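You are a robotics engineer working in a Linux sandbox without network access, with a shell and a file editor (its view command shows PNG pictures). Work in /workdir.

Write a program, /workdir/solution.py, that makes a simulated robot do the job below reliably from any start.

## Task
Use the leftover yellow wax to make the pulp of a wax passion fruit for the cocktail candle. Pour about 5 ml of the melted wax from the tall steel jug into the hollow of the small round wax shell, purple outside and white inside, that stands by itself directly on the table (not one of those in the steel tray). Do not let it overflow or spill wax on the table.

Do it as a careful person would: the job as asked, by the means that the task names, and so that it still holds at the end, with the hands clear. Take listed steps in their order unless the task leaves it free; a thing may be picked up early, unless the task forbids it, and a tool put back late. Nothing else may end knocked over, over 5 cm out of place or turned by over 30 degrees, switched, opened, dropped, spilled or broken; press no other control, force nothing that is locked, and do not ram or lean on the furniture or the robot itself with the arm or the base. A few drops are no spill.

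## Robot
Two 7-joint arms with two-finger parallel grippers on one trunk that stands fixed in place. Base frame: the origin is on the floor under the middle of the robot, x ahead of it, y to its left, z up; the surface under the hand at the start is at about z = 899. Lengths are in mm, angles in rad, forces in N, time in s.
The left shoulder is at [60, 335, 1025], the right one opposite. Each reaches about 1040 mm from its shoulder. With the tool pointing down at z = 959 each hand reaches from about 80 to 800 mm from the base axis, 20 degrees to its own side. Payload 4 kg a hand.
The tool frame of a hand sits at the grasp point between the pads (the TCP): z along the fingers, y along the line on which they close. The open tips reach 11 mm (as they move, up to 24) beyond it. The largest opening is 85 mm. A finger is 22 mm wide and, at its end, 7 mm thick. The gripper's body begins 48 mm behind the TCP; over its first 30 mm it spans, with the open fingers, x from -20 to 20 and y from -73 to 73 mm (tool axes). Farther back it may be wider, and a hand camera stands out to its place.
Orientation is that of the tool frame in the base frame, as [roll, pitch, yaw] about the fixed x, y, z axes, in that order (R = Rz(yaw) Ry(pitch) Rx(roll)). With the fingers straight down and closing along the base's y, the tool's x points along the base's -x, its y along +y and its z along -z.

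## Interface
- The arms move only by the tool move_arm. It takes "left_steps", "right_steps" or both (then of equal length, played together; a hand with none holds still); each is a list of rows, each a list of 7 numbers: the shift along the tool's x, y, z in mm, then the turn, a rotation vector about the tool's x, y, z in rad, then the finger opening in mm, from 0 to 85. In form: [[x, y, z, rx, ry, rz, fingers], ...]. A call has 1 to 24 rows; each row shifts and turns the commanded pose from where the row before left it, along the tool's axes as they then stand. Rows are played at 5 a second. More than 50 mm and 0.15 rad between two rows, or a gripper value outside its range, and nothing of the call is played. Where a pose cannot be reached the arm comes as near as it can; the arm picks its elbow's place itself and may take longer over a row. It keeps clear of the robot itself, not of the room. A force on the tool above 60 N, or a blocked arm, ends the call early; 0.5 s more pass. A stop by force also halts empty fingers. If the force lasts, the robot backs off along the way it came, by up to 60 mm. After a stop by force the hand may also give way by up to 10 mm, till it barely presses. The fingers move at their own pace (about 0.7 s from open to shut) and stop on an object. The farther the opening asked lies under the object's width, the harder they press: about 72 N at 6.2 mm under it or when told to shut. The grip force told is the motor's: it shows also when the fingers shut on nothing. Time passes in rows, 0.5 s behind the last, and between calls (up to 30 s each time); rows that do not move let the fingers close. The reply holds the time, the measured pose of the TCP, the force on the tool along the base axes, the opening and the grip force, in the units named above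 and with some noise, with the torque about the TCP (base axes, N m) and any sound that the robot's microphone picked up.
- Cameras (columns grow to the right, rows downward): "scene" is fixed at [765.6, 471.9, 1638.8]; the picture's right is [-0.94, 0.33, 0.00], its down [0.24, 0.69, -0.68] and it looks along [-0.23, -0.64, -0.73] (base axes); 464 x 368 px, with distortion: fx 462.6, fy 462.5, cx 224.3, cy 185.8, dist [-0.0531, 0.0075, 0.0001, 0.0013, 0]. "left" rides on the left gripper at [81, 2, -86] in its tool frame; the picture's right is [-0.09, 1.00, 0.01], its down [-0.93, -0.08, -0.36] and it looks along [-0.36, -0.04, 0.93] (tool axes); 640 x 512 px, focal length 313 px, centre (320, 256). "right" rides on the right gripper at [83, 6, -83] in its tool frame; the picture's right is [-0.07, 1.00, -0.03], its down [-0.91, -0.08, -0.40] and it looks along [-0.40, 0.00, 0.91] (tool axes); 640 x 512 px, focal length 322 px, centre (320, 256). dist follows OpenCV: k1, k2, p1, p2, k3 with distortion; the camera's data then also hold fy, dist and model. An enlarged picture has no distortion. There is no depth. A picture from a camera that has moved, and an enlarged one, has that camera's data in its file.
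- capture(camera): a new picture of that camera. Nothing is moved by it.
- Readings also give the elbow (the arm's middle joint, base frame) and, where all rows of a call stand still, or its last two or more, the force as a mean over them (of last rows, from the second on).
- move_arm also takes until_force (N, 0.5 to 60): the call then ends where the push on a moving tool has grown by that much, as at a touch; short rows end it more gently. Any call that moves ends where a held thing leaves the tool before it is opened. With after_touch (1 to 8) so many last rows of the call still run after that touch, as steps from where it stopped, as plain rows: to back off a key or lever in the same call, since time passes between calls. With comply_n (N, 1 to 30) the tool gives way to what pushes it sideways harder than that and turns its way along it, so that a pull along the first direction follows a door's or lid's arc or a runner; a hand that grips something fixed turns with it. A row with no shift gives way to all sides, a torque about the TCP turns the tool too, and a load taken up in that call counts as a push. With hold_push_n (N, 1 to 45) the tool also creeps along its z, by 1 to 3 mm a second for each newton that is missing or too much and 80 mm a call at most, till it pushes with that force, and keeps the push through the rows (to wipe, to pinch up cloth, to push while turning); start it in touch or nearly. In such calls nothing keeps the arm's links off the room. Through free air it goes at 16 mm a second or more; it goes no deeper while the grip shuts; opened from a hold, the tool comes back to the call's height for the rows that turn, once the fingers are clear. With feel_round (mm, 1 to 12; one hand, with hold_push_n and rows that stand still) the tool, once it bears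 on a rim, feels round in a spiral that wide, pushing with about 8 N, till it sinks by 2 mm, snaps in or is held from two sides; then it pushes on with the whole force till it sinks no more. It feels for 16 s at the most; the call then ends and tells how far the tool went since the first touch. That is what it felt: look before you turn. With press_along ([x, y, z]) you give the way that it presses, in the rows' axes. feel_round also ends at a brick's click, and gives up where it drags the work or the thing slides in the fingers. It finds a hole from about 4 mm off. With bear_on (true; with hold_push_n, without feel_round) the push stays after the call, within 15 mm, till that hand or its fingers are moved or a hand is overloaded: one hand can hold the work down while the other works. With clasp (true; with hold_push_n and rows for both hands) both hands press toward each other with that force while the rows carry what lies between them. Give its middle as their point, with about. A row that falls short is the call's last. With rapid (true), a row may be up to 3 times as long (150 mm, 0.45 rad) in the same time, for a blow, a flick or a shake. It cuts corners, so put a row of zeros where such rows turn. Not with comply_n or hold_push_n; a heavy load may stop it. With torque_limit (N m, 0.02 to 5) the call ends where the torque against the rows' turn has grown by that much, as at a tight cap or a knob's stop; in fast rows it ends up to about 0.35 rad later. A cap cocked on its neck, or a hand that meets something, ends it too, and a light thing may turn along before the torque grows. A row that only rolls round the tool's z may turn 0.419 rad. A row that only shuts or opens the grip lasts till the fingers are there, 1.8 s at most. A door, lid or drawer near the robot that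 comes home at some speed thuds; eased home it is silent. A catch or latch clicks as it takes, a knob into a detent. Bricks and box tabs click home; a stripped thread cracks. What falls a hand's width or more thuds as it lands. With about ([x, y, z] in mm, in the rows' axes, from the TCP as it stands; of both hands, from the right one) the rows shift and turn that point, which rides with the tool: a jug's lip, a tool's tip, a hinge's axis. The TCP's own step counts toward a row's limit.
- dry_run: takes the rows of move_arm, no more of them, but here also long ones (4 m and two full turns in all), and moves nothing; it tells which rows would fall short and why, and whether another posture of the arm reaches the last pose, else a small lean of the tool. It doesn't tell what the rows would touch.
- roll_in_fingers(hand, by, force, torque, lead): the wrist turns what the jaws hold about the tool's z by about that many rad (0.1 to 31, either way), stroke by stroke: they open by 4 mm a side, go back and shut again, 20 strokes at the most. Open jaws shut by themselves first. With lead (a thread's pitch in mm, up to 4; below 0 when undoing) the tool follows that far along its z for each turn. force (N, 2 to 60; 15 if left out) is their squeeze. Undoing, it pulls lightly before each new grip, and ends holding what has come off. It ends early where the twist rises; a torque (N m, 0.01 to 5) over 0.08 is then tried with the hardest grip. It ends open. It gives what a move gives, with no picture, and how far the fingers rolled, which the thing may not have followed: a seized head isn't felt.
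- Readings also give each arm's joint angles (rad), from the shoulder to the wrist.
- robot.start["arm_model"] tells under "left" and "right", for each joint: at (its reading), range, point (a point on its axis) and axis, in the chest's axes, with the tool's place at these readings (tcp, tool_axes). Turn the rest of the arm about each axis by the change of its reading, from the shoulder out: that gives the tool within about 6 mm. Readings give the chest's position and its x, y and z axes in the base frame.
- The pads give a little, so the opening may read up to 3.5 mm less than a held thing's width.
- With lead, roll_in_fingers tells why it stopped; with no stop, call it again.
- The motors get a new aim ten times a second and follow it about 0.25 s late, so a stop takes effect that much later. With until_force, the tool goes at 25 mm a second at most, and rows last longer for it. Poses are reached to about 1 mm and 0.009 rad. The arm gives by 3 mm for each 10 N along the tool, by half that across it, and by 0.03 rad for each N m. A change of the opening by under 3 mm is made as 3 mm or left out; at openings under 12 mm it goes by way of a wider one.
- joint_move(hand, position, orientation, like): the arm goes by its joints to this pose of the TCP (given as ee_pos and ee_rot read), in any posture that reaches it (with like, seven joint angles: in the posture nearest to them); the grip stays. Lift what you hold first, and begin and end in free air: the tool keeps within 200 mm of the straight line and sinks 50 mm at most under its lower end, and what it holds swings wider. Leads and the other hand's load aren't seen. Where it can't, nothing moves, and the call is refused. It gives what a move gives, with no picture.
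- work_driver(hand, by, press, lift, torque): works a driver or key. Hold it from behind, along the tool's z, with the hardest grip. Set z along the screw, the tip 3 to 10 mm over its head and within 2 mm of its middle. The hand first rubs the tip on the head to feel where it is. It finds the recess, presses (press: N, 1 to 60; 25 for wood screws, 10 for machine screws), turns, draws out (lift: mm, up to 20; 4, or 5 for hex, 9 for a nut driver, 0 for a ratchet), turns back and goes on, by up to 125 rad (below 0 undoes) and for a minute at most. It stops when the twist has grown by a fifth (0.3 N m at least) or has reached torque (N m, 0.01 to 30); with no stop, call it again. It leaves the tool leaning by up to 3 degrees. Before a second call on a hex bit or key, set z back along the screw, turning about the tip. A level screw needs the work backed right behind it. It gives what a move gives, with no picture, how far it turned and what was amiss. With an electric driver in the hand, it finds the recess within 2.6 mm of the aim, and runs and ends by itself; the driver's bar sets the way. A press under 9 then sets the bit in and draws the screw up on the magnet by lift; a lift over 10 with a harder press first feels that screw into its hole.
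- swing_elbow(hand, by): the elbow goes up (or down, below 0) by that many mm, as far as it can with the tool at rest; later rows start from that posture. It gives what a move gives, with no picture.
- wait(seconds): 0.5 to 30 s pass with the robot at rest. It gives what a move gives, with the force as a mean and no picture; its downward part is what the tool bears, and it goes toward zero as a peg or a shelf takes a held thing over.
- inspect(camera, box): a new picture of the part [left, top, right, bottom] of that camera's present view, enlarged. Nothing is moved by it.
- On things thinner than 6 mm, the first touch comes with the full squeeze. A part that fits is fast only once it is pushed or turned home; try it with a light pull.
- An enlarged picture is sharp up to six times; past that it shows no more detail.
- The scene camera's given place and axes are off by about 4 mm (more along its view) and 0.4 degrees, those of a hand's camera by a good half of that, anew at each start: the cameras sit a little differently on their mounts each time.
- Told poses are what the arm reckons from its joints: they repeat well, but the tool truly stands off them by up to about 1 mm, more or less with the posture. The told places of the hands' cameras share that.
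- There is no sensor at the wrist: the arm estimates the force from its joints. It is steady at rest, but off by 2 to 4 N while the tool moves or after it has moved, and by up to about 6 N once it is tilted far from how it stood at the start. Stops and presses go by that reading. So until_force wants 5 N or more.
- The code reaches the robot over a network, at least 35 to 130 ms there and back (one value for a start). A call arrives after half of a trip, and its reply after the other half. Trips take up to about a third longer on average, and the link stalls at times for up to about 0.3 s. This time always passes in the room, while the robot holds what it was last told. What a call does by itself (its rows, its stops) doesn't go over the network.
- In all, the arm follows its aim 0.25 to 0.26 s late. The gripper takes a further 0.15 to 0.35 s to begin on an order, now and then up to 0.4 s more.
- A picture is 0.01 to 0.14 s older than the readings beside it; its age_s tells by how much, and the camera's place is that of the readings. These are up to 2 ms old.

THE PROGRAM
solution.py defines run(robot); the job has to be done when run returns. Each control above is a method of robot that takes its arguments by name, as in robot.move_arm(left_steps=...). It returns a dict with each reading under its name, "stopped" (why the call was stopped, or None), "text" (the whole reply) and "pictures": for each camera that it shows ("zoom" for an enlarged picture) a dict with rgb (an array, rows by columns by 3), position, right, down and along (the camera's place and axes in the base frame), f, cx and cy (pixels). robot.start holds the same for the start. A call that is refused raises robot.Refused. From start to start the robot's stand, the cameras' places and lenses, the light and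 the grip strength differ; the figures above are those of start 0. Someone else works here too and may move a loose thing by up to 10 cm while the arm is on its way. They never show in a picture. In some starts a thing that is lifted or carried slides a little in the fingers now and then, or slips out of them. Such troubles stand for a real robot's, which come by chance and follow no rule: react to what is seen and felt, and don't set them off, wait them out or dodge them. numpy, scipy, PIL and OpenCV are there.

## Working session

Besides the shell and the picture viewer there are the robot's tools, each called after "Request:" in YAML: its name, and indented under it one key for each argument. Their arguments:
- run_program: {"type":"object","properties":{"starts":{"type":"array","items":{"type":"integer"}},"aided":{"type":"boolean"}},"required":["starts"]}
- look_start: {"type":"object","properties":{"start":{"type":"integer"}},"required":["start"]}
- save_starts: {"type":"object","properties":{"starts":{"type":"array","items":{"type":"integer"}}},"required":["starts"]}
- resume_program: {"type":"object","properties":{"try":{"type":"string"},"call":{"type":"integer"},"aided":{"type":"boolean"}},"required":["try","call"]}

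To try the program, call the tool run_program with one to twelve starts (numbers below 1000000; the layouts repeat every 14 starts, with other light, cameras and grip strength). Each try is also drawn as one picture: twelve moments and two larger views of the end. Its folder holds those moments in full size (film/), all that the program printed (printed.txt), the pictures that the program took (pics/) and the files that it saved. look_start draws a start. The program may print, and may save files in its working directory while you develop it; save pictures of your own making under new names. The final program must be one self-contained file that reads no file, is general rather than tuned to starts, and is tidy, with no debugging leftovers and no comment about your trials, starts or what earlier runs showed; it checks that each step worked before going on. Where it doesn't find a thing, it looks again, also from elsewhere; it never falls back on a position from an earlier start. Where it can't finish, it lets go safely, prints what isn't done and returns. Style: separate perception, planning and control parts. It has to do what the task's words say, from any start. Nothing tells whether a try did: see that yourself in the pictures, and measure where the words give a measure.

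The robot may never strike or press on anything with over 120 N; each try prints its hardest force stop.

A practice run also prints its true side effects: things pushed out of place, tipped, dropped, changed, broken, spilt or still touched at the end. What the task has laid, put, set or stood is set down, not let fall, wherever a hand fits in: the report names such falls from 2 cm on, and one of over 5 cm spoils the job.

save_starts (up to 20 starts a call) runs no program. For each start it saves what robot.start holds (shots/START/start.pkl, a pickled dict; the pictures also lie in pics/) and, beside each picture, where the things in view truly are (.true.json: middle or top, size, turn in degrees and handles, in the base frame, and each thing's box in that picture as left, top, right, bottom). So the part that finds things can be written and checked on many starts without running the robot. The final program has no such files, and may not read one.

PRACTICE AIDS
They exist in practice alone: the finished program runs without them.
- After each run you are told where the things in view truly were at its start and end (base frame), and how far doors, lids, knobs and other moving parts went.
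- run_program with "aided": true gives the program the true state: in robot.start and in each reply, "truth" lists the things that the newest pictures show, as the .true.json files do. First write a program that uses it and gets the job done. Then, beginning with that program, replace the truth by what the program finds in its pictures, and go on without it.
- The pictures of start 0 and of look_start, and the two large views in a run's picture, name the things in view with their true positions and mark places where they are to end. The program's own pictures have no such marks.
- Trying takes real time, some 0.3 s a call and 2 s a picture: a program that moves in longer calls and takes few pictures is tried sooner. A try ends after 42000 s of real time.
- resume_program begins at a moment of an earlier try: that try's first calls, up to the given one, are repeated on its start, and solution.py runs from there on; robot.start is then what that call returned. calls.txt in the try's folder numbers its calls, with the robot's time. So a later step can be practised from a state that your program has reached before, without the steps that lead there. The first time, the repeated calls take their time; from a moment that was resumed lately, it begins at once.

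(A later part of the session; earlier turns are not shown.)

Request:
run_program:
  starts: [19,20,21,22,23,24,25,26,27,29]
  aided: true

```text
start 19: the program ran to its end; ended at 175 s after 104 calls; force stops 0; side effects: none; picture: runs/010_start19/film.png
truly, at the start (base frame, mm): steel pouring jug middle [741.0, -45.0, 973.0], turned 38.0 degrees; wax fruit shell middle [833.0, 37.0, 906.0], turned -75.0 degrees
truly, at the end (base frame, mm): steel pouring jug middle [738.0, -41.0, 973.0], turned 38.0 degrees; wax fruit shell middle [833.0, 37.0, 906.0], turned -75.0 degrees; garland stem middle [988.0, -217.0, 926.0], turned to -0.0 degrees (shut 0.0, open 70.0); garland stem middle [984.0, -137.0, 921.0], turned to 0.1 degrees (shut 0.0, open 70.0); garland stem middle [980.0, -284.0, 921.0], turned to 0.6 degrees (shut 0.0, open 70.0); garland stem middle [985.0, -65.0, 926.0], turned to 0.0 degrees (shut 0.0, open 70.0); waxy teaspoon middle [683.0, -198.0, 902.0], turned 28.0 degrees; silk flower garland middle [971.0, 11.0, 921.0], turned -88.0 degrees; garland stem middle [996.0, -372.0, 928.0], turned to -0.0 degrees (shut 0.0, open 70.0); garland stem middle [977.0, 91.0, 925.0], turned to 0.0 degrees (shut 0.0, open 70.0); garland stem middle [1001.0, -450.0, 921.0], turned to -0.0 degrees (shut 0.0, open 70.0); cocktail glass candle middle [924.0, 171.0, 998.0], turned -51.0 degrees; cardboard wick holder middle [925.0, 173.0, 1062.0], turned -51.0 degrees; garland stem middle [967.0, 175.0, 922.0], turned to 0.4 degrees (shut 0.0, open 70.0); dial thermometer middle [863.0, -599.0, 1002.0], turned -99.0 degrees; trivet middle [669.0, -504.0, 904.0], turned -72.0 degrees
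truly, parts that move: garland stem turns from 0 (shut) to 70 (open) degrees: 0 at the start, 0 to 0 on the way, 0 at the end; garland stem turns from 0 (shut) to 70 (open) degrees: 0.1 at the start, 0.1 to 0.1 on the way, 0.1 at the end; garland stem turns from 0 (shut) to 70 (open) degrees: 0 at the start, 0 to 0 on the way, 0 at the end; garland stem turns from 0 (shut) to 70 (open) degrees: -0 at the start, -0 to -0 on the way, -0 at the end; garland stem turns from 0 (shut) to 70 (open) degrees: 0.4 at the start, 0.4 to 0.4 on the way, 0.4 at the end; garland stem turns from 0 (shut) to 70 (open) degrees: 0.6 at the start, 0.6 to 0.6 on the way, 0.6 at the end; kitchen scale tare button slides from 0 (shut) to 2 (open) mm: -0 at the start, -0 to -0 on the way, -0 at the end; garland stem turns from 0 (shut) to 70 (open) degrees: -0 at the start, -0 to -0 on the way, -0 at the end

start 20: the program ran to its end; ended at 177 s after 110 calls; force stops 0; side effects: spilled 14 ml or g; something was spilt; picture: runs/010_start20/film.png
truly, at the start (base frame, mm): steel pouring jug middle [725.0, -168.0, 968.0], turned 38.0 degrees; wax fruit shell middle [818.0, -89.0, 901.0], turned -78.0 degrees; waxy teaspoon middle [574.0, -309.0, 897.0], turned -53.0 degrees
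truly, at the end (base frame, mm): steel pouring jug middle [724.0, -167.0, 968.0], turned 38.0 degrees; wax fruit shell middle [818.0, -89.0, 901.0], turned -78.0 degrees; garland stem middle [944.0, -268.0, 916.0], turned to 0.1 degrees (shut 0.0, open 70.0); garland stem middle [939.0, -349.0, 921.0], turned to 0.0 degrees (shut 0.0, open 70.0); garland stem middle [953.0, -196.0, 922.0], turned to 0.0 degrees (shut 0.0, open 70.0); garland stem middle [924.0, -416.0, 916.0], turned to 0.6 degrees (shut 0.0, open 70.0); waxy teaspoon middle [574.0, -309.0, 897.0], turned -53.0 degrees; silk flower garland middle [947.0, -118.0, 916.0], turned -94.0 degrees; garland stem middle [930.0, -505.0, 923.0], turned to 0.0 degrees (shut 0.0, open 70.0); garland stem middle [961.0, -38.0, 920.0], turned to 0.0 degrees (shut 0.0, open 70.0); cocktail glass candle middle [873.0, 29.0, 993.0], turned -48.0 degrees; cardboard wick holder middle [874.0, 31.0, 1057.0], turned -48.0 degrees; garland stem middle [927.0, -584.0, 916.0], turned to -0.0 degrees (shut 0.0, open 70.0); garland stem middle [960.0, 47.0, 917.0], turned to 0.4 degrees (shut 0.0, open 70.0); dial thermometer middle [777.0, -713.0, 997.0], turned -115.0 degrees
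truly, parts that move: garland stem turns from 0 (shut) to 70 (open) degrees: 0 at the start, 0 to 0 on the way, 0 at the end; garland stem turns from 0 (shut) to 70 (open) degrees: 0.1 at the start, 0.1 to 0.1 on the way, 0.1 at the end; garland stem turns from 0 (shut) to 70 (open) degrees: 0 at the start, 0 to 0 on the way, 0 at the end; garland stem turns from 0 (shut) to 70 (open) degrees: 0 at the start, 0 to 0 on the way, 0 at the end; garland stem turns from 0 (shut) to 70 (open) degrees: 0.4 at the start, 0.4 to 0.4 on the way, 0.4 at the end; garland stem turns from 0 (shut) to 70 (open) degrees: 0.6 at the start, 0.6 to 0.6 on the way, 0.6 at the end; garland stem turns from 0 (shut) to 70 (open) degrees: 0 at the start, 0 to 0 on the way, 0 at the end; garland stem turns from 0 (shut) to 70 (open) degrees: -0 at the start, -0 to -0 on the way, -0 at the end

start 21: the program ran to its end; ended at 128 s after 76 calls; force stops 0; side effects: none; picture: runs/010_start21/film.png
truly, at the start (base frame, mm): steel pouring jug middle [675.0, -77.0, 975.0], turned 19.0 degrees; wax fruit shell middle [769.0, -6.0, 908.0], turned -95.0 degrees; waxy teaspoon middle [632.0, -291.0, 905.0], turned -36.0 degrees; kitchen scale tare button middle [514.0, 412.0, 917.0], slid to -0.0 (shut 0.0, open 2.0)
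truly, at the end (base frame, mm): steel pouring jug middle [677.0, -77.0, 975.0], turned 19.0 degrees; wax fruit shell middle [769.0, -6.0, 908.0], turned -95.0 degrees; garland stem middle [911.0, -268.0, 929.0], turned to 0.0 degrees (shut 0.0, open 70.0); garland stem middle [911.0, -186.0, 924.0], turned to 0.1 degrees (shut 0.0, open 70.0); garland stem middle [917.0, -113.0, 929.0], turned to 0.0 degrees (shut 0.0, open 70.0); garland stem middle [899.0, -336.0, 924.0], turned to 0.6 degrees (shut 0.0, open 70.0); silk flower garland middle [906.0, -34.0, 924.0], turned -91.0 degrees; garland stem middle [911.0, -427.0, 931.0], turned to 0.0 degrees (shut 0.0, open 70.0); cocktail glass candle middle [811.0, 105.0, 1001.0], turned -135.0 degrees; waxy teaspoon middle [632.0, -291.0, 905.0], turned -36.0 degrees; cardboard wick holder middle [813.0, 104.0, 1064.0], turned -135.0 degrees; garland stem middle [916.0, 47.0, 927.0], turned to 0.0 degrees (shut 0.0, open 70.0); garland stem middle [911.0, -507.0, 924.0], turned to -0.0 degrees (shut 0.0, open 70.0); garland stem middle [911.0, 134.0, 924.0], turned to 0.5 degrees (shut 0.0, open 70.0); garland stem middle [924.0, 219.0, 923.0], turned to 0.0 degrees (shut 0.0, open 70.0); dial thermometer middle [768.0, -643.0, 1005.0], turned -88.0 degrees
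truly, parts that move: kitchen scale tare button slides from 0 (shut) to 2 (open) mm: -0 at the start, -0 to -0 on the way, -0 at the end; garland stem turns from 0 (shut) to 70 (open) degrees: 0 at the start, 0 to 0 on the way, 0 at the end; garland stem turns from 0 (shut) to 70 (open) degrees: 0.1 at the start, 0.1 to 0.1 on the way, 0.1 at the end; garland stem turns from 0 (shut) to 70 (open) degrees: 0 at the start, 0 to 0 on the way, 0 at the end; garland stem turns from 0 (shut) to 70 (open) degrees: 0 at the start, 0 to 0 on the way, 0 at the end; garland stem turns from 0 (shut) to 70 (open) degrees: 0.5 at the start, 0.5 to 0.5 on the way, 0.5 at the end; garland stem turns from 0 (shut) to 70 (open) degrees: 0.6 at the start, 0.6 to 0.6 on the way, 0.6 at the end; garland stem turns from 0 (shut) to 70 (open) degrees: 0 at the start, 0 to 0 on the way, 0 at the end

start 22: the program ran to its end; ended at 84 s after 44 calls; force stops 0; side effects: none; picture: runs/010_start22/film.png
truly, at the start (base frame, mm): steel pouring jug middle [697.0, -23.0, 984.0], turned 36.0 degrees; wax fruit shell middle [783.0, 78.0, 917.0], turned -106.0 degrees; waxy teaspoon middle [557.0, -214.0, 913.0], turned 1.0 degrees
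truly, at the end (base frame, mm): steel pouring jug middle [697.0, -24.0, 984.0], turned 36.0 degrees; wax fruit shell middle [783.0, 78.0, 917.0], turned -106.0 degrees; garland stem middle [922.0, -112.0, 932.0], turned to 0.1 degrees (shut 0.0, open 70.0); garland stem middle [924.0, -193.0, 937.0], turned to 0.0 degrees (shut 0.0, open 70.0); garland stem middle [926.0, -40.0, 937.0], turned to 0.0 degrees (shut 0.0, open 70.0); garland stem middle [913.0, -262.0, 932.0], turned to 0.6 degrees (shut 0.0, open 70.0); silk flower garland middle [914.0, 38.0, 932.0], turned -89.0 degrees; waxy teaspoon middle [557.0, -214.0, 913.0], turned 1.0 degrees; garland stem middle [927.0, -351.0, 939.0], turned to 0.0 degrees (shut 0.0, open 70.0); garland stem middle [922.0, 119.0, 935.0], turned to 0.0 degrees (shut 0.0, open 70.0); cocktail glass candle middle [804.0, 214.0, 1009.0], turned -89.0 degrees; cardboard wick holder middle [806.0, 215.0, 1073.0], turned -89.0 degrees; garland stem middle [929.0, -430.0, 932.0], turned to -0.0 degrees (shut 0.0, open 70.0); garland stem middle [914.0, 205.0, 933.0], turned to 0.4 degrees (shut 0.0, open 70.0); dial thermometer middle [801.0, -575.0, 1013.0], turned -98.0 degrees; garland stem middle [925.0, 290.0, 931.0], turned to 0.0 degrees (shut 0.0, open 70.0)
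truly, parts that move: garland stem turns from 0 (shut) to 70 (open) degrees: 0 at the start, 0 to 0 on the way, 0 at the end; garland stem turns from 0 (shut) to 70 (open) degrees: 0.1 at the start, 0.1 to 0.1 on the way, 0.1 at the end; garland stem turns from 0 (shut) to 70 (open) degrees: 0 at the start, 0 to 0 on the way, 0 at the end; garland stem turns from 0 (shut) to 70 (open) degrees: 0 at the start, 0 to 0 on the way, 0 at the end; garland stem turns from 0 (shut) to 70 (open) degrees: 0.4 at the start, 0.4 to 0.4 on the way, 0.4 at the end; garland stem turns from 0 (shut) to 70 (open) degrees: 0.6 at the start, 0.6 to 0.6 on the way, 0.6 at the end; garland stem turns from 0 (shut) to 70 (open) degrees: 0 at the start, 0 to 0 on the way, 0 at the end; garland stem turns from 0 (shut) to 70 (open) degrees: -0 at the start, -0 to -0 on the way, -0 at the end

start 23: the program ran to its end; ended at 133 s after 78 calls; force stops 0; side effects: none; picture: runs/010_start23/film.png
truly, at the start (base frame, mm): steel pouring jug middle [689.0, -66.0, 976.0], turned 25.0 degrees; wax fruit shell middle [778.0, 11.0, 909.0], turned -108.0 degrees; waxy teaspoon middle [620.0, -216.0, 906.0], turned -5.0 degrees; kitchen scale tare button middle [499.0, 444.0, 918.0], slid to -0.0 (shut 0.0, open 2.0)
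truly, at the end (base frame, mm): steel pouring jug middle [689.0, -64.0, 976.0], turned 25.0 degrees; wax fruit shell middle [778.0, 11.0, 909.0], turned -108.0 degrees; garland stem middle [909.0, -178.0, 925.0], turned to 0.2 degrees (shut 0.0, open 70.0); garland stem middle [905.0, -261.0, 930.0], turned to 0.0 degrees (shut 0.0, open 70.0); garland stem middle [918.0, -104.0, 931.0], turned to 0.0 degrees (shut 0.0, open 70.0); garland stem middle [889.0, -329.0, 925.0], turned to 0.6 degrees (shut 0.0, open 70.0); silk flower garland middle [912.0, -24.0, 925.0], turned -94.0 degrees; waxy teaspoon middle [620.0, -216.0, 906.0], turned -5.0 degrees; garland stem middle [896.0, -421.0, 932.0], turned to 0.0 degrees (shut 0.0, open 70.0); garland stem middle [926.0, 58.0, 928.0], turned to 0.0 degrees (shut 0.0, open 70.0); cocktail glass candle middle [866.0, 143.0, 1001.0], turned -63.0 degrees; cardboard wick holder middle [867.0, 145.0, 1065.0], turned -63.0 degrees; garland stem middle [892.0, -502.0, 925.0], turned to -0.0 degrees (shut 0.0, open 70.0); garland stem middle [924.0, 146.0, 926.0], turned to 0.5 degrees (shut 0.0, open 70.0); garland stem middle [942.0, 232.0, 924.0], turned to 0.0 degrees (shut 0.0, open 70.0); dial thermometer middle [741.0, -628.0, 1005.0], turned -92.0 degrees
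truly, parts that move: kitchen scale tare button slides from 0 (shut) to 2 (open) mm: -0 at the start, -0 to -0 on the way, -0 at the end; garland stem turns from 0 (shut) to 70 (open) degrees: 0 at the start, 0 to 0 on the way, 0 at the end; garland stem turns from 0 (shut) to 70 (open) degrees: 0.2 at the start, 0.2 to 0.2 on the way, 0.2 at the end; garland stem turns from 0 (shut) to 70 (open) degrees: 0 at the start, 0 to 0 on the way, 0 at the end; garland stem turns from 0 (shut) to 70 (open) degrees: 0 at the start, 0 to 0 on the way, 0 at the end; garland stem turns from 0 (shut) to 70 (open) degrees: 0.5 at the start, 0.5 to 0.5 on the way, 0.5 at the end; garland stem turns from 0 (shut) to 70 (open) degrees: 0.6 at the start, 0.6 to 0.6 on the way, 0.6 at the end; garland stem turns from 0 (shut) to 70 (open) degrees: 0 at the start, 0 to 0 on the way, 0 at the end

start 24: the program crashed; ended at 10 s after 7 calls; force stops 0; side effects: none; picture: runs/010_start24/film.png
truly, at the start (base frame, mm): steel pouring jug middle [656.0, -61.0, 969.0], turned 47.0 degrees; wax fruit shell middle [787.0, 25.0, 902.0], turned -86.0 degrees; waxy teaspoon middle [537.0, -263.0, 898.0], turned -42.0 degrees
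truly, at the end (base frame, mm): steel pouring jug middle [656.0, -61.0, 969.0], turned 47.0 degrees; wax fruit shell middle [787.0, 25.0, 902.0], turned -86.0 degrees; cardboard wick holder middle [834.0, 154.0, 1058.0], turned -148.0 degrees; cocktail glass candle middle [832.0, 155.0, 994.0], turned -148.0 degrees; garland stem middle [909.0, -91.0, 924.0], turned to 0.0 degrees (shut 0.0, open 70.0); silk flower garland middle [900.0, -11.0, 918.0], turned -92.0 degrees; waxy teaspoon middle [537.0, -263.0, 898.0], turned -42.0 degrees; garland stem middle [902.0, -164.0, 918.0], turned to 0.2 degrees (shut 0.0, open 70.0); garland stem middle [912.0, 71.0, 921.0], turned to 0.0 degrees (shut 0.0, open 70.0); garland stem middle [900.0, -247.0, 923.0], turned to 0.0 degrees (shut 0.0, open 70.0); garland stem middle [908.0, 159.0, 919.0], turned to 0.5 degrees (shut 0.0, open 70.0); garland stem middle [887.0, -316.0, 918.0], turned to 0.6 degrees (shut 0.0, open 70.0)
truly, parts that move: garland stem turns from 0 (shut) to 70 (open) degrees: 0 at the start, 0 to 0 on the way, 0 at the end; garland stem turns from 0 (shut) to 70 (open) degrees: 0.2 at the start, 0.2 to 0.2 on the way, 0.2 at the end; garland stem turns from 0 (shut) to 70 (open) degrees: 0 at the start, 0 to 0 on the way, 0 at the end; garland stem turns from 0 (shut) to 70 (open) degrees: 0 at the start, 0 to 0 on the way, 0 at the end; garland stem turns from 0 (shut) to 70 (open) degrees: 0.5 at the start, 0.5 to 0.5 on the way, 0.5 at the end; garland stem turns from 0 (shut) to 70 (open) degrees: 0.6 at the start, 0.6 to 0.6 on the way, 0.6 at the end
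Traceback (most recent call last):
  File "solution.py", line 224, in run
    L.jmove(P-Q[:,2]*170+60*Z,Q,like=[0.2,0.9,-0.4,1.9,0.3,-1.1,0.2]); pr_(st('l1'))
    ~~~~~~~^^^^^^^^^^^^^^^^^^^^^^^^^^^^^^^^^^^^^^^^^^^^^^^^^^^^^^^^^^
  File "solution.py", line 47, in jmove
    s.last=s.robot.joint_move(hand=s.hand,position=list(map(float,p)),orientation=list(map(float,Rot.from_matrix(R).as_euler('xyz'))),**kw)
           ~~~~~~~~~~~~~~~~~~^^^^^^^^^^^^^^^^^^^^^^^^^^^^^^^^^^^^^^^^^^^^^^^^^^^^^^^^^^^^^^^^^^^^^^^^^^^^^^^^^^^^^^^^^^^^^^^^^^^^^^^^^^^^^^
Refused: it found no way there; nothing moved

start 25: the program ran to its end; ended at 108 s after 62 calls; force stops 0; side effects: none; picture: runs/010_start25/film.png
truly, at the start (base frame, mm): steel pouring jug middle [668.0, -31.0, 981.0], turned 41.0 degrees; wax fruit shell middle [754.0, 78.0, 914.0], turned -111.0 degrees; waxy teaspoon middle [563.0, -247.0, 911.0], turned 28.0 degrees; trivet middle [545.0, -508.0, 912.0], turned -131.0 degrees; cardboard wick holder middle [844.0, 213.0, 1070.0], turned -66.0 degrees
truly, at the end (base frame, mm): steel pouring jug middle [667.0, -30.0, 981.0], turned 41.0 degrees; wax fruit shell middle [754.0, 78.0, 914.0], turned -111.0 degrees; garland stem middle [903.0, -181.0, 933.0], turned to -0.0 degrees (shut 0.0, open 70.0); garland stem middle [901.0, -103.0, 928.0], turned to 0.0 degrees (shut 0.0, open 70.0); garland stem middle [904.0, -32.0, 934.0], turned to -0.0 degrees (shut 0.0, open 70.0); garland stem middle [894.0, -246.0, 928.0], turned to 0.6 degrees (shut 0.0, open 70.0); silk flower garland middle [893.0, 43.0, 928.0], turned -89.0 degrees; garland stem middle [907.0, -332.0, 935.0], turned to -0.0 degrees (shut 0.0, open 70.0);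 waxy teaspoon middle [563.0, -247.0, 911.0], turned 28.0 degrees; garland stem middle [900.0, 120.0, 932.0], turned to 0.0 degrees (shut 0.0, open 70.0); garland stem middle [909.0, -409.0, 928.0], turned to -0.0 degrees (shut 0.0, open 70.0); cardboard wick holder middle [844.0, 213.0, 1070.0], turned -66.0 degrees; cocktail glass candle middle [842.0, 212.0, 1006.0], turned -66.0 degrees; garland stem middle [892.0, 203.0, 929.0], turned to 0.3 degrees (shut 0.0, open 70.0); dial thermometer middle [773.0, -571.0, 1010.0], turned -82.0 degrees
truly, parts that move: garland stem turns from 0 (shut) to 70 (open) degrees: -0 at the start, -0 to -0 on the way, -0 at the end; garland stem turns from 0 (shut) to 70 (open) degrees: 0 at the start, 0 to 0 on the way, 0 at the end; garland stem turns from 0 (shut) to 70 (open) degrees: 0 at the start, 0 to 0 on the way, 0 at the end; garland stem turns from 0 (shut) to 70 (open) degrees: -0 at the start, -0 to -0 on the way, -0 at the end; garland stem turns from 0 (shut) to 70 (open) degrees: 0.6 at the start, 0.6 to 0.6 on the way, 0.6 at the end; garland stem turns from 0 (shut) to 70 (open) degrees: 0.3 at the start, 0.3 to 0.3 on the way, 0.3 at the end; garland stem turns from 0 (shut) to 70 (open) degrees: -0 at the start, -0 to -0 on the way, -0 at the end; garland stem turns from 0 (shut) to 70 (open) degrees: -0 at the start, -0 to -0 on the way, -0 at the end

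start 26: the program ran to its end; ended at 131 s after 78 calls; force stops 0; side effects: none; picture: runs/010_start26/film.png
truly, at the start (base frame, mm): steel pouring jug middle [663.0, -78.0, 982.0], turned 37.0 degrees; wax fruit shell middle [768.0, 12.0, 915.0], turned -98.0 degrees; waxy teaspoon middle [620.0, -175.0, 912.0], turned 2.0 degrees
truly, at the end (base frame, mm): steel pouring jug middle [663.0, -77.0, 982.0], turned 37.0 degrees; wax fruit shell middle [768.0, 12.0, 915.0], turned -98.0 degrees; garland stem middle [891.0, -189.0, 929.0], turned to 0.0 degrees (shut 0.0, open 70.0); garland stem middle [887.0, -267.0, 934.0], turned to -0.0 degrees (shut 0.0, open 70.0); garland stem middle [899.0, -120.0, 934.0], turned to -0.0 degrees (shut 0.0, open 70.0); waxy teaspoon middle [620.0, -175.0, 912.0], turned 2.0 degrees; garland stem middle [872.0, -331.0, 929.0], turned to 0.6 degrees (shut 0.0, open 70.0); silk flower garland middle [893.0, -45.0, 929.0], turned -94.0 degrees; garland stem middle [878.0, -417.0, 936.0], turned to -0.0 degrees (shut 0.0, open 70.0); garland stem middle [907.0, 32.0, 933.0], turned to 0.0 degrees (shut 0.0, open 70.0); garland stem middle [875.0, -493.0, 929.0], turned to -0.0 degrees (shut 0.0, open 70.0); cardboard wick holder middle [862.0, 129.0, 1071.0], turned -86.0 degrees; cocktail glass candle middle [860.0, 128.0, 1007.0], turned -86.0 degrees; garland stem middle [905.0, 115.0, 930.0], turned to 0.3 degrees (shut 0.0, open 70.0); garland stem middle [922.0, 195.0, 929.0], turned to 0.0 degrees (shut 0.0, open 70.0); dial thermometer middle [740.0, -624.0, 1011.0], turned -99.0 degrees
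truly, parts that move: garland stem turns from 0 (shut) to 70 (open) degrees: -0 at the start, -0 to -0 on the way, -0 at the end; garland stem turns from 0 (shut) to 70 (open) degrees: 0 at the start, 0 to 0 on the way, 0 at the end; garland stem turns from 0 (shut) to 70 (open) degrees: 0 at the start, 0 to 0 on the way, 0 at the end; garland stem turns from 0 (shut) to 70 (open) degrees: -0 at the start, -0 to -0 on the way, -0 at the end; garland stem turns from 0 (shut) to 70 (open) degrees: 0.3 at the start, 0.3 to 0.3 on the way, 0.3 at the end; garland stem turns from 0 (shut) to 70 (open) degrees: 0.6 at the start, 0.6 to 0.6 on the way, 0.6 at the end; garland stem turns from 0 (shut) to 70 (open) degrees: 0 at the start, 0 to 0 on the way, 0 at the end; garland stem turns from 0 (shut) to 70 (open) degrees: -0 at the start, -0 to -0 on the way, -0 at the end

start 27: the program ran to its end; ended at 147 s after 90 calls; force stops 0; side effects: none; picture: runs/010_start27/film.png
truly, at the start (base frame, mm): steel pouring jug middle [671.0, -44.0, 968.0], turned 56.0 degrees; wax fruit shell middle [754.0, 32.0, 901.0], turned -77.0 degrees; waxy teaspoon middle [552.0, -171.0, 897.0], turned 32.0 degrees; cardboard wick holder middle [841.0, 206.0, 1057.0], turned -141.0 degrees; trivet middle [538.0, -500.0, 899.0], turned -118.0 degrees; cocktail glass candle middle [839.0, 207.0, 993.0], turned -141.0 degrees
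truly, at the end (base frame, mm): steel pouring jug middle [672.0, -44.0, 968.0], turned 56.0 degrees; wax fruit shell middle [754.0, 32.0, 901.0], turned -77.0 degrees; garland stem middle [891.0, -221.0, 921.0], turned to -0.0 degrees (shut 0.0, open 70.0); waxy teaspoon middle [552.0, -171.0, 897.0], turned 32.0 degrees; garland stem middle [892.0, -141.0, 916.0], turned to 0.1 degrees (shut 0.0, open 70.0); garland stem middle [879.0, -288.0, 916.0], turned to 0.6 degrees (shut 0.0, open 70.0); garland stem middle [898.0, -69.0, 921.0], turned to 0.0 degrees (shut 0.0, open 70.0); garland stem middle [890.0, -376.0, 923.0], turned to 0.0 degrees (shut 0.0, open 70.0); silk flower garland middle [888.0, 8.0, 916.0], turned -91.0 degrees; garland stem middle [890.0, -455.0, 916.0], turned to -0.0 degrees (shut 0.0, open 70.0); garland stem middle [898.0, 88.0, 919.0], turned to 0.0 degrees (shut 0.0, open 70.0); cocktail glass candle middle [839.0, 207.0, 993.0], turned -141.0 degrees; garland stem middle [893.0, 173.0, 917.0], turned to 0.4 degrees (shut 0.0, open 70.0); cardboard wick holder middle [841.0, 206.0, 1057.0], turned -141.0 degrees; dial thermometer middle [750.0, -607.0, 997.0], turned -98.0 degrees; thermometer stand middle [748.0, -609.0, 920.0], turned -98.0 degrees
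truly, parts that move: garland stem turns from 0 (shut) to 70 (open) degrees: 0 at the start, 0 to 0 on the way, 0 at the end; garland stem turns from 0 (shut) to 70 (open) degrees: 0.1 at the start, 0.1 to 0.1 on the way, 0.1 at the end; garland stem turns from 0 (shut) to 70 (open) degrees: 0 at the start, 0 to 0 on the way, 0 at the end; garland stem turns from 0 (shut) to 70 (open) degrees: -0 at the start, -0 to -0 on the way, -0 at the end; garland stem turns from 0 (shut) to 70 (open) degrees: 0.4 at the start, 0.4 to 0.4 on the way, 0.4 at the end; garland stem turns from 0 (shut) to 70 (open) degrees: 0.6 at the start, 0.6 to 0.6 on the way, 0.6 at the end; garland stem turns from 0 (shut) to 70 (open) degrees: 0 at the start, 0 to 0 on the way, 0 at the end; garland stem turns from 0 (shut) to 70 (open) degrees: -0 at the start, -0 to -0 on the way, -0 at the end

start 29: the program ran to its end; ended at 131 s after 80 calls; force stops 0; side effects: none; picture: runs/010_start29/film.png
truly, at the start (base frame, mm): steel pouring jug middle [747.0, -44.0, 981.0], turned 44.0 degrees; wax fruit shell middle [846.0, 33.0, 914.0], turned -111.0 degrees
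truly, at the end (base frame, mm): steel pouring jug middle [747.0, -44.0, 981.0], turned 44.0 degrees; wax fruit shell middle [846.0, 33.0, 914.0], turned -111.0 degrees; garland stem middle [993.0, -214.0, 934.0], turned to -0.0 degrees (shut 0.0, open 70.0); garland stem middle [991.0, -136.0, 928.0], turned to 0.0 degrees (shut 0.0, open 70.0); garland stem middle [983.0, -280.0, 928.0], turned to 0.6 degrees (shut 0.0, open 70.0); garland stem middle [994.0, -66.0, 934.0], turned to -0.0 degrees (shut 0.0, open 70.0); waxy teaspoon middle [731.0, -215.0, 910.0], turned 9.0 degrees; garland stem middle [997.0, -367.0, 935.0], turned to -0.0 degrees (shut 0.0, open 70.0); silk flower garland middle [982.0, 10.0, 929.0], turned -89.0 degrees; garland stem middle [999.0, -444.0, 928.0], turned to -0.0 degrees (shut 0.0, open 70.0); garland stem middle [989.0, 88.0, 932.0], turned to 0.0 degrees (shut 0.0, open 70.0); cocktail glass candle middle [881.0, 259.0, 1006.0], turned -80.0 degrees; garland stem middle [981.0, 171.0, 929.0], turned to 0.4 degrees (shut 0.0, open 70.0); cardboard wick holder middle [883.0, 260.0, 1070.0], turned -80.0 degrees; trivet middle [666.0, -472.0, 912.0], turned -75.0 degrees; dial thermometer middle [863.0, -605.0, 1010.0], turned -89.0 degrees
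truly, parts that move: garland stem turns from 0 (shut) to 70 (open) degrees: -0 at the start, -0 to -0 on the way, -0 at the end; garland stem turns from 0 (shut) to 70 (open) degrees: 0 at the start, 0 to 0 on the way, 0 at the end; garland stem turns from 0 (shut) to 70 (open) degrees: 0 at the start, 0 to 0 on the way, 0 at the end; garland stem turns from 0 (shut) to 70 (open) degrees: -0 at the start, -0 to -0 on the way, -0 at the end; garland stem turns from 0 (shut) to 70 (open) degrees: 0.4 at the start, 0.4 to 0.4 on the way, 0.4 at the end; garland stem turns from 0 (shut) to 70 (open) degrees: 0.6 at the start, 0.6 to 0.6 on the way, 0.6 at the end; garland stem turns from 0 (shut) to 70 (open) degrees: -0 at the start, -0 to -0 on the way, -0 at the end; garland stem turns from 0 (shut) to 70 (open) degrees: -0 at the start, -0 to -0 on the way, -0 at the end
```

```bash
cd /workdir; ls; ls dev runs; cat dev/base.py
```

```text
dev
pics
runs
shots
solution.py
start0
view
dev:
base.py
ex1.py
ex2.py
ex3.py
ex4.py
ex5.py
ex6.py
ex7.py
ex8.py
gauge2.py
head.py
k1.py
meas.py
mont.py
show.py

runs:
002_start0
003_start0
003_start3
004_start0
005_start0
005_start14
006_start14
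007_start1
007_start14
007_start2
007_start3
007_start4
008_start1
008_start14
008_start2
008_start3
009_start0
010_start19
010_start20
010_start21
010_start22
010_start23
010_start24
010_start25
010_start26
010_start27
010_start29
import time, pickle
import numpy as np, cv2
from scipy.spatial.transform import Rotation as Rot, Slerp

def unit(v):
    v=np.asarray(v,float); return v/np.linalg.norm(v)
def pose_of(rep,hand):
    return np.array(rep[hand+'_ee_pos'],float), Rot.from_euler('xyz',rep[hand+'_ee_rot']).as_matrix()
def tool_R(yaw,pitch,up=True):
    """tool z heading yaw, pitched down by pitch; camera up if up"""
    z=np.array([np.cos(yaw)*np.cos(pitch),np.sin(yaw)*np.cos(pitch),-np.sin(pitch)])
    x=np.array([np.cos(yaw)*np.sin(pitch),np.sin(yaw)*np.sin(pitch),np.cos(pitch)])
    if not up: x=-x
    return np.column_stack([x,np.cross(z,x),z])
def project(p,X):
    d=np.asarray(X,float)-p['position']
    z=d@p['along']; x=d@p['right']/z; y=d@p['down']/z
    if p.get('dist') is not None:
        k1,k2,p1,p2,k3=p['dist']; r=x*x+y*y; s=1+k1*r+k2*r*r+k3*r**3
        x,y=x*s+2*p1*x*y+p2*(r+2*x*x), y*s+p1*(r+2*y*y)+2*p2*x*y
    return np.stack([p['cx']+p['f']*x,p['cy']+p.get('fy',p['f'])*y],-1)
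class Arm:
    def __init__(s,robot,hand):
        s.robot=robot; s.hand=hand; s.p,s.R=pose_of(robot.start,hand); s.grip=85.; s.last=robot.start
    def rows(s,poses):
        p,R=s.p,s.R; out=[]
        for q,Q in poses:
            out.append([*map(float,R.T@(q-p)),*map(float,Rot.from_matrix(R.T@Q).as_rotvec()),float(s.grip)]); p,R=q,Q
        return out
    def follow(s,poses,**kw):
        for i in range(0,len(poses),24):
            part=poses[i:i+24]
            s.last=s.robot.move_arm(**{s.hand+'_steps':s.rows(part)},**kw)
            s.p,s.R=part[-1]
            if s.last['stopped']:
                print('STOPPED',s.last['stopped']); s.p,s.R=pose_of(s.last,s.hand); break
        return s.last
    def line(s,p,R=None,step=40,turn=0.13):
        R=s.R if R is None else R; p=np.asarray(p,float)
        rv=Rot.from_matrix(s.R.T@R).as_rotvec()
        n=int(max(1,np.ceil(np.linalg.norm(p-s.p)/step),np.ceil(np.linalg.norm(rv)/turn)))
        return [(s.p+(p-s.p)*k/n,s.R@Rot.from_rotvec(rv*k/n).as_matrix()) for k in range(1,n+1)]
    def go(s,p,R=None,step=40,turn=0.13,**kw):
        return s.follow(s.line(p,R,step,turn),**kw)
    def jmove(s,p,R,like=None):
        kw={} if like is None else {'like':list(map(float,like))}
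        s.last=s.robot.joint_move(hand=s.hand,position=list(map(float,p)),orientation=list(map(float,Rot.from_matrix(R).as_euler('xyz'))),**kw)
        s.p,s.R=np.asarray(p,float),R
        return s.last
    def err(s):
        p,R=pose_of(s.last,s.hand)
        return np.round(p-s.p,1),np.round(Rot.from_matrix(R@s.R.T).as_rotvec(),4)
LOG=[]
def keep(name,rep,key=None):
    for k in rep['pictures']:
        if key and k!=key: continue
        p=dict(rep['pictures'][k]); p['name']=name; p['cam']=k; p['truth']=rep.get('truth')
        p['read']={a:b for a,b in rep.items() if a not in('pictures','truth','arm_model')}
        LOG.append(p)
    return LOG[-1]
def dump():
    pickle.dump(LOG,open('log.pkl','wb'))
def zoom(robot,cam,pic,X,rad,name):
    c=project(pic,X); d=(np.asarray(X)-pic['position'])@pic['along']; r=rad*pic['f']/d
    h,w=pic['rgb'].shape[:2]
    box=[int(max(0,c[0]-r)),int(max(0,c[1]-r)),int(min(w,c[0]+r)),int(min(h,c[1]+r))]
    try:
        rep=robot.inspect(camera=cam,box=box)
    except robot.Refused as e:
        print('refused',box,e); return None
    return keep(name,rep,'zoom')
def thing(rep,name):
    t=rep['truth']
    if isinstance(t,dict): t=t['things']
    for a in t:
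        if a['name']==name: return a
def cam_mount(rep,hand):
    p,R=pose_of(rep,hand); c=rep['pictures'][hand]
    return R.T@(c['position']-p), R.T@np.column_stack([c['right'],c['down'],c['along']])
def view_pose(mount,target,yaw,pitch,dist,up=True):
    V=tool_R(yaw,pitch,up)
    along=V[:,2]; down=-V[:,0]; right=np.cross(down,along)
    R=np.column_stack([right,down,along])@mount[1].T
    R=Rot.from_matrix(R).as_matrix()
    return np.asarray(target)-along*dist-R@mount[0],R
def joints(a): return a.last[a.hand+'_joint angles']
class Kin:
    def __init__(s,start,hand):
        m=start['arm_model'][hand]; A=np.array(start['chest axes']).T; o=np.array(start['chest position'])
        s.at=np.array(m['at']); s.lo,s.hi=np.array(m['range']).T
        s.pt=np.array(m['point'])@A.T+o; s.ax=np.array(m['axis'])@A.T; s.ax/=np.linalg.norm(s.ax,axis=1)[:,None]
        s.tcp=A@m['tcp']+o; s.R=Rot.from_matrix(A@np.array(m['tool_axes']).T).as_matrix()
    def fk(s,q):
        R=np.eye(3); t=np.zeros(3); P=[];A=[]
        Qs=Rot.from_rotvec(s.ax*(np.asarray(q)-s.at)[:,None]).as_matrix()
        for i in range(7):
            P.append(R@s.pt[i]+t); A.append(R@s.ax[i])
            t=t+R@(s.pt[i]-Qs[i]@s.pt[i]); R=R@Qs[i]
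        return R@s.tcp+t,R@s.R,np.array(P),np.array(A)
    def ik(s,p,R,q0,it=60):
        q=np.array(q0,float)
        for k in range(it):
            x,Q,P,A=s.fk(q)
            e=np.r_[(p-x)/300,Rot.from_matrix(R@Q.T).as_rotvec()]
            if np.linalg.norm(e)<1e-3: break
            J=np.vstack([np.cross(A,x-P).T/300,A.T])
            d=J.T@np.linalg.solve(J@J.T+0.003*np.eye(6),e)
            q=np.clip(q+d*min(1,0.3/np.abs(d).max()),s.lo+.05,s.hi-.05)
        return q,np.linalg.norm(e)
Z=np.array([0,0,1.])
def jugR(yaw,tilt): return Rot.from_euler('ZY',[yaw,tilt]).as_matrix()
LIP=np.array([60.,0,155])
GR=np.array([[0,0,1.],[-1,0,0],[0,-1,0]]).T   # tool axes in jug frame
def watch_pose(mount,target,yaw,pitch,dist,off,roll=np.pi/2):
    V=tool_R(yaw,pitch); v=V[:,2]; w=np.cos(roll)*V[:,0]+np.sin(roll)*np.cross(v,V[:,0])
    z=np.cos(off)*v+np.sin(off)*w; x=-np.sin(off)*v+np.cos(off)*w
    R=np.column_stack([x,np.cross(z,x),z])
    return np.asarray(target)-v*dist-R@mount[0],R
def yellow(rgb):
    f=cv2.GaussianBlur(rgb,(0,0),1.2).astype(float); r,g,b=f[...,0],f[...,1],f[...,2]
    return (b<0.4*g)&(g>0.72*r)&(g<1.05*r)&(g>40)
D=np.radians
import warnings; warnings.filterwarnings('ignore')
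from scipy import ndimage as ndi
def sample(img,uv):
    uv=np.asarray(uv,np.float32)-0.5; sh=uv.shape[:-1]; m=uv.reshape(sh[0],-1,2)
    return cv2.remap(img,m[...,0],m[...,1],cv2.INTER_LINEAR,borderMode=cv2.BORDER_REPLICATE).reshape(sh+img.shape[2:])
def warm(rgb,sig=1.5):
    f=cv2.GaussianBlur(rgb.astype(np.float32),(0,0),sig)+4
    return np.log((f[...,0]+f[...,1])/2/f[...,2])
def lum(rgb,sig=1.5):
    return np.log(cv2.GaussianBlur(rgb.astype(np.float32).mean(-1),(0,0),sig)+4)
class Gauge:
    def __init__(s,p,C):
        v=C-p['position']; s.el=np.arctan2(-v[2],np.hypot(*v[:2])); s.a=unit([v[0],v[1],0]); s.r=np.cross(s.a,Z)
        g=np.arange(-30,30,0.25); X,Y=np.meshgrid(g,g)
        uv=project(p,C+X[...,None]*s.r+Y[...,None]*s.a)
        blue=np.log(cv2.GaussianBlur(p['rgb'].min(-1).astype(np.float32),(0,0),1.5)+4)
        I=sample(blue,uv); k=np.arange(-19,19.01,0.25); r=np.hypot(*np.meshgrid(k,k))
        a=((r>15)&(r<18)).astype(np.float32); b=((r>10.5)&(r<13.5)).astype(np.float32)
        sc=cv2.filter2D(I,-1,a/a.sum()-b/b.sum()); j=np.argmax(sc*(np.hypot(X,Y)<12))
        s.C=C+X.flat[j]*s.r+Y.flat[j]*s.a; print('mouth',s.C.round(1),sc.flat[j])
        s.x=np.arange(-8,8.1,0.5); s.gap=np.arange(0,26,0.2)
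        y=np.sqrt(14.3**2-s.x**2)[None]-s.gap[:,None]
        s.ok=np.hypot(y,s.x[None])<13.3
        s.uv=project(p,s.C+s.x[None,:,None]*s.r+y[...,None]*s.a)
        s.ref(p)
    def ref(s,p): s.base=sample(warm(p['rgb']),s.uv); s.white=np.median(s.base[s.ok]); s.vis=s.ok&(s.base<s.white+0.12)
    def read(s,p):
        w=(sample(warm(p['rgb']),s.uv)-s.white>0.16)
        e=np.where(s.vis,np.where(w,1,-1),0).sum(1)
        c=np.r_[np.cumsum(e[::-1])[::-1],0]
        return round(float(np.argmax(c)*0.2),1), round(float(w[s.vis].mean()),3)
```

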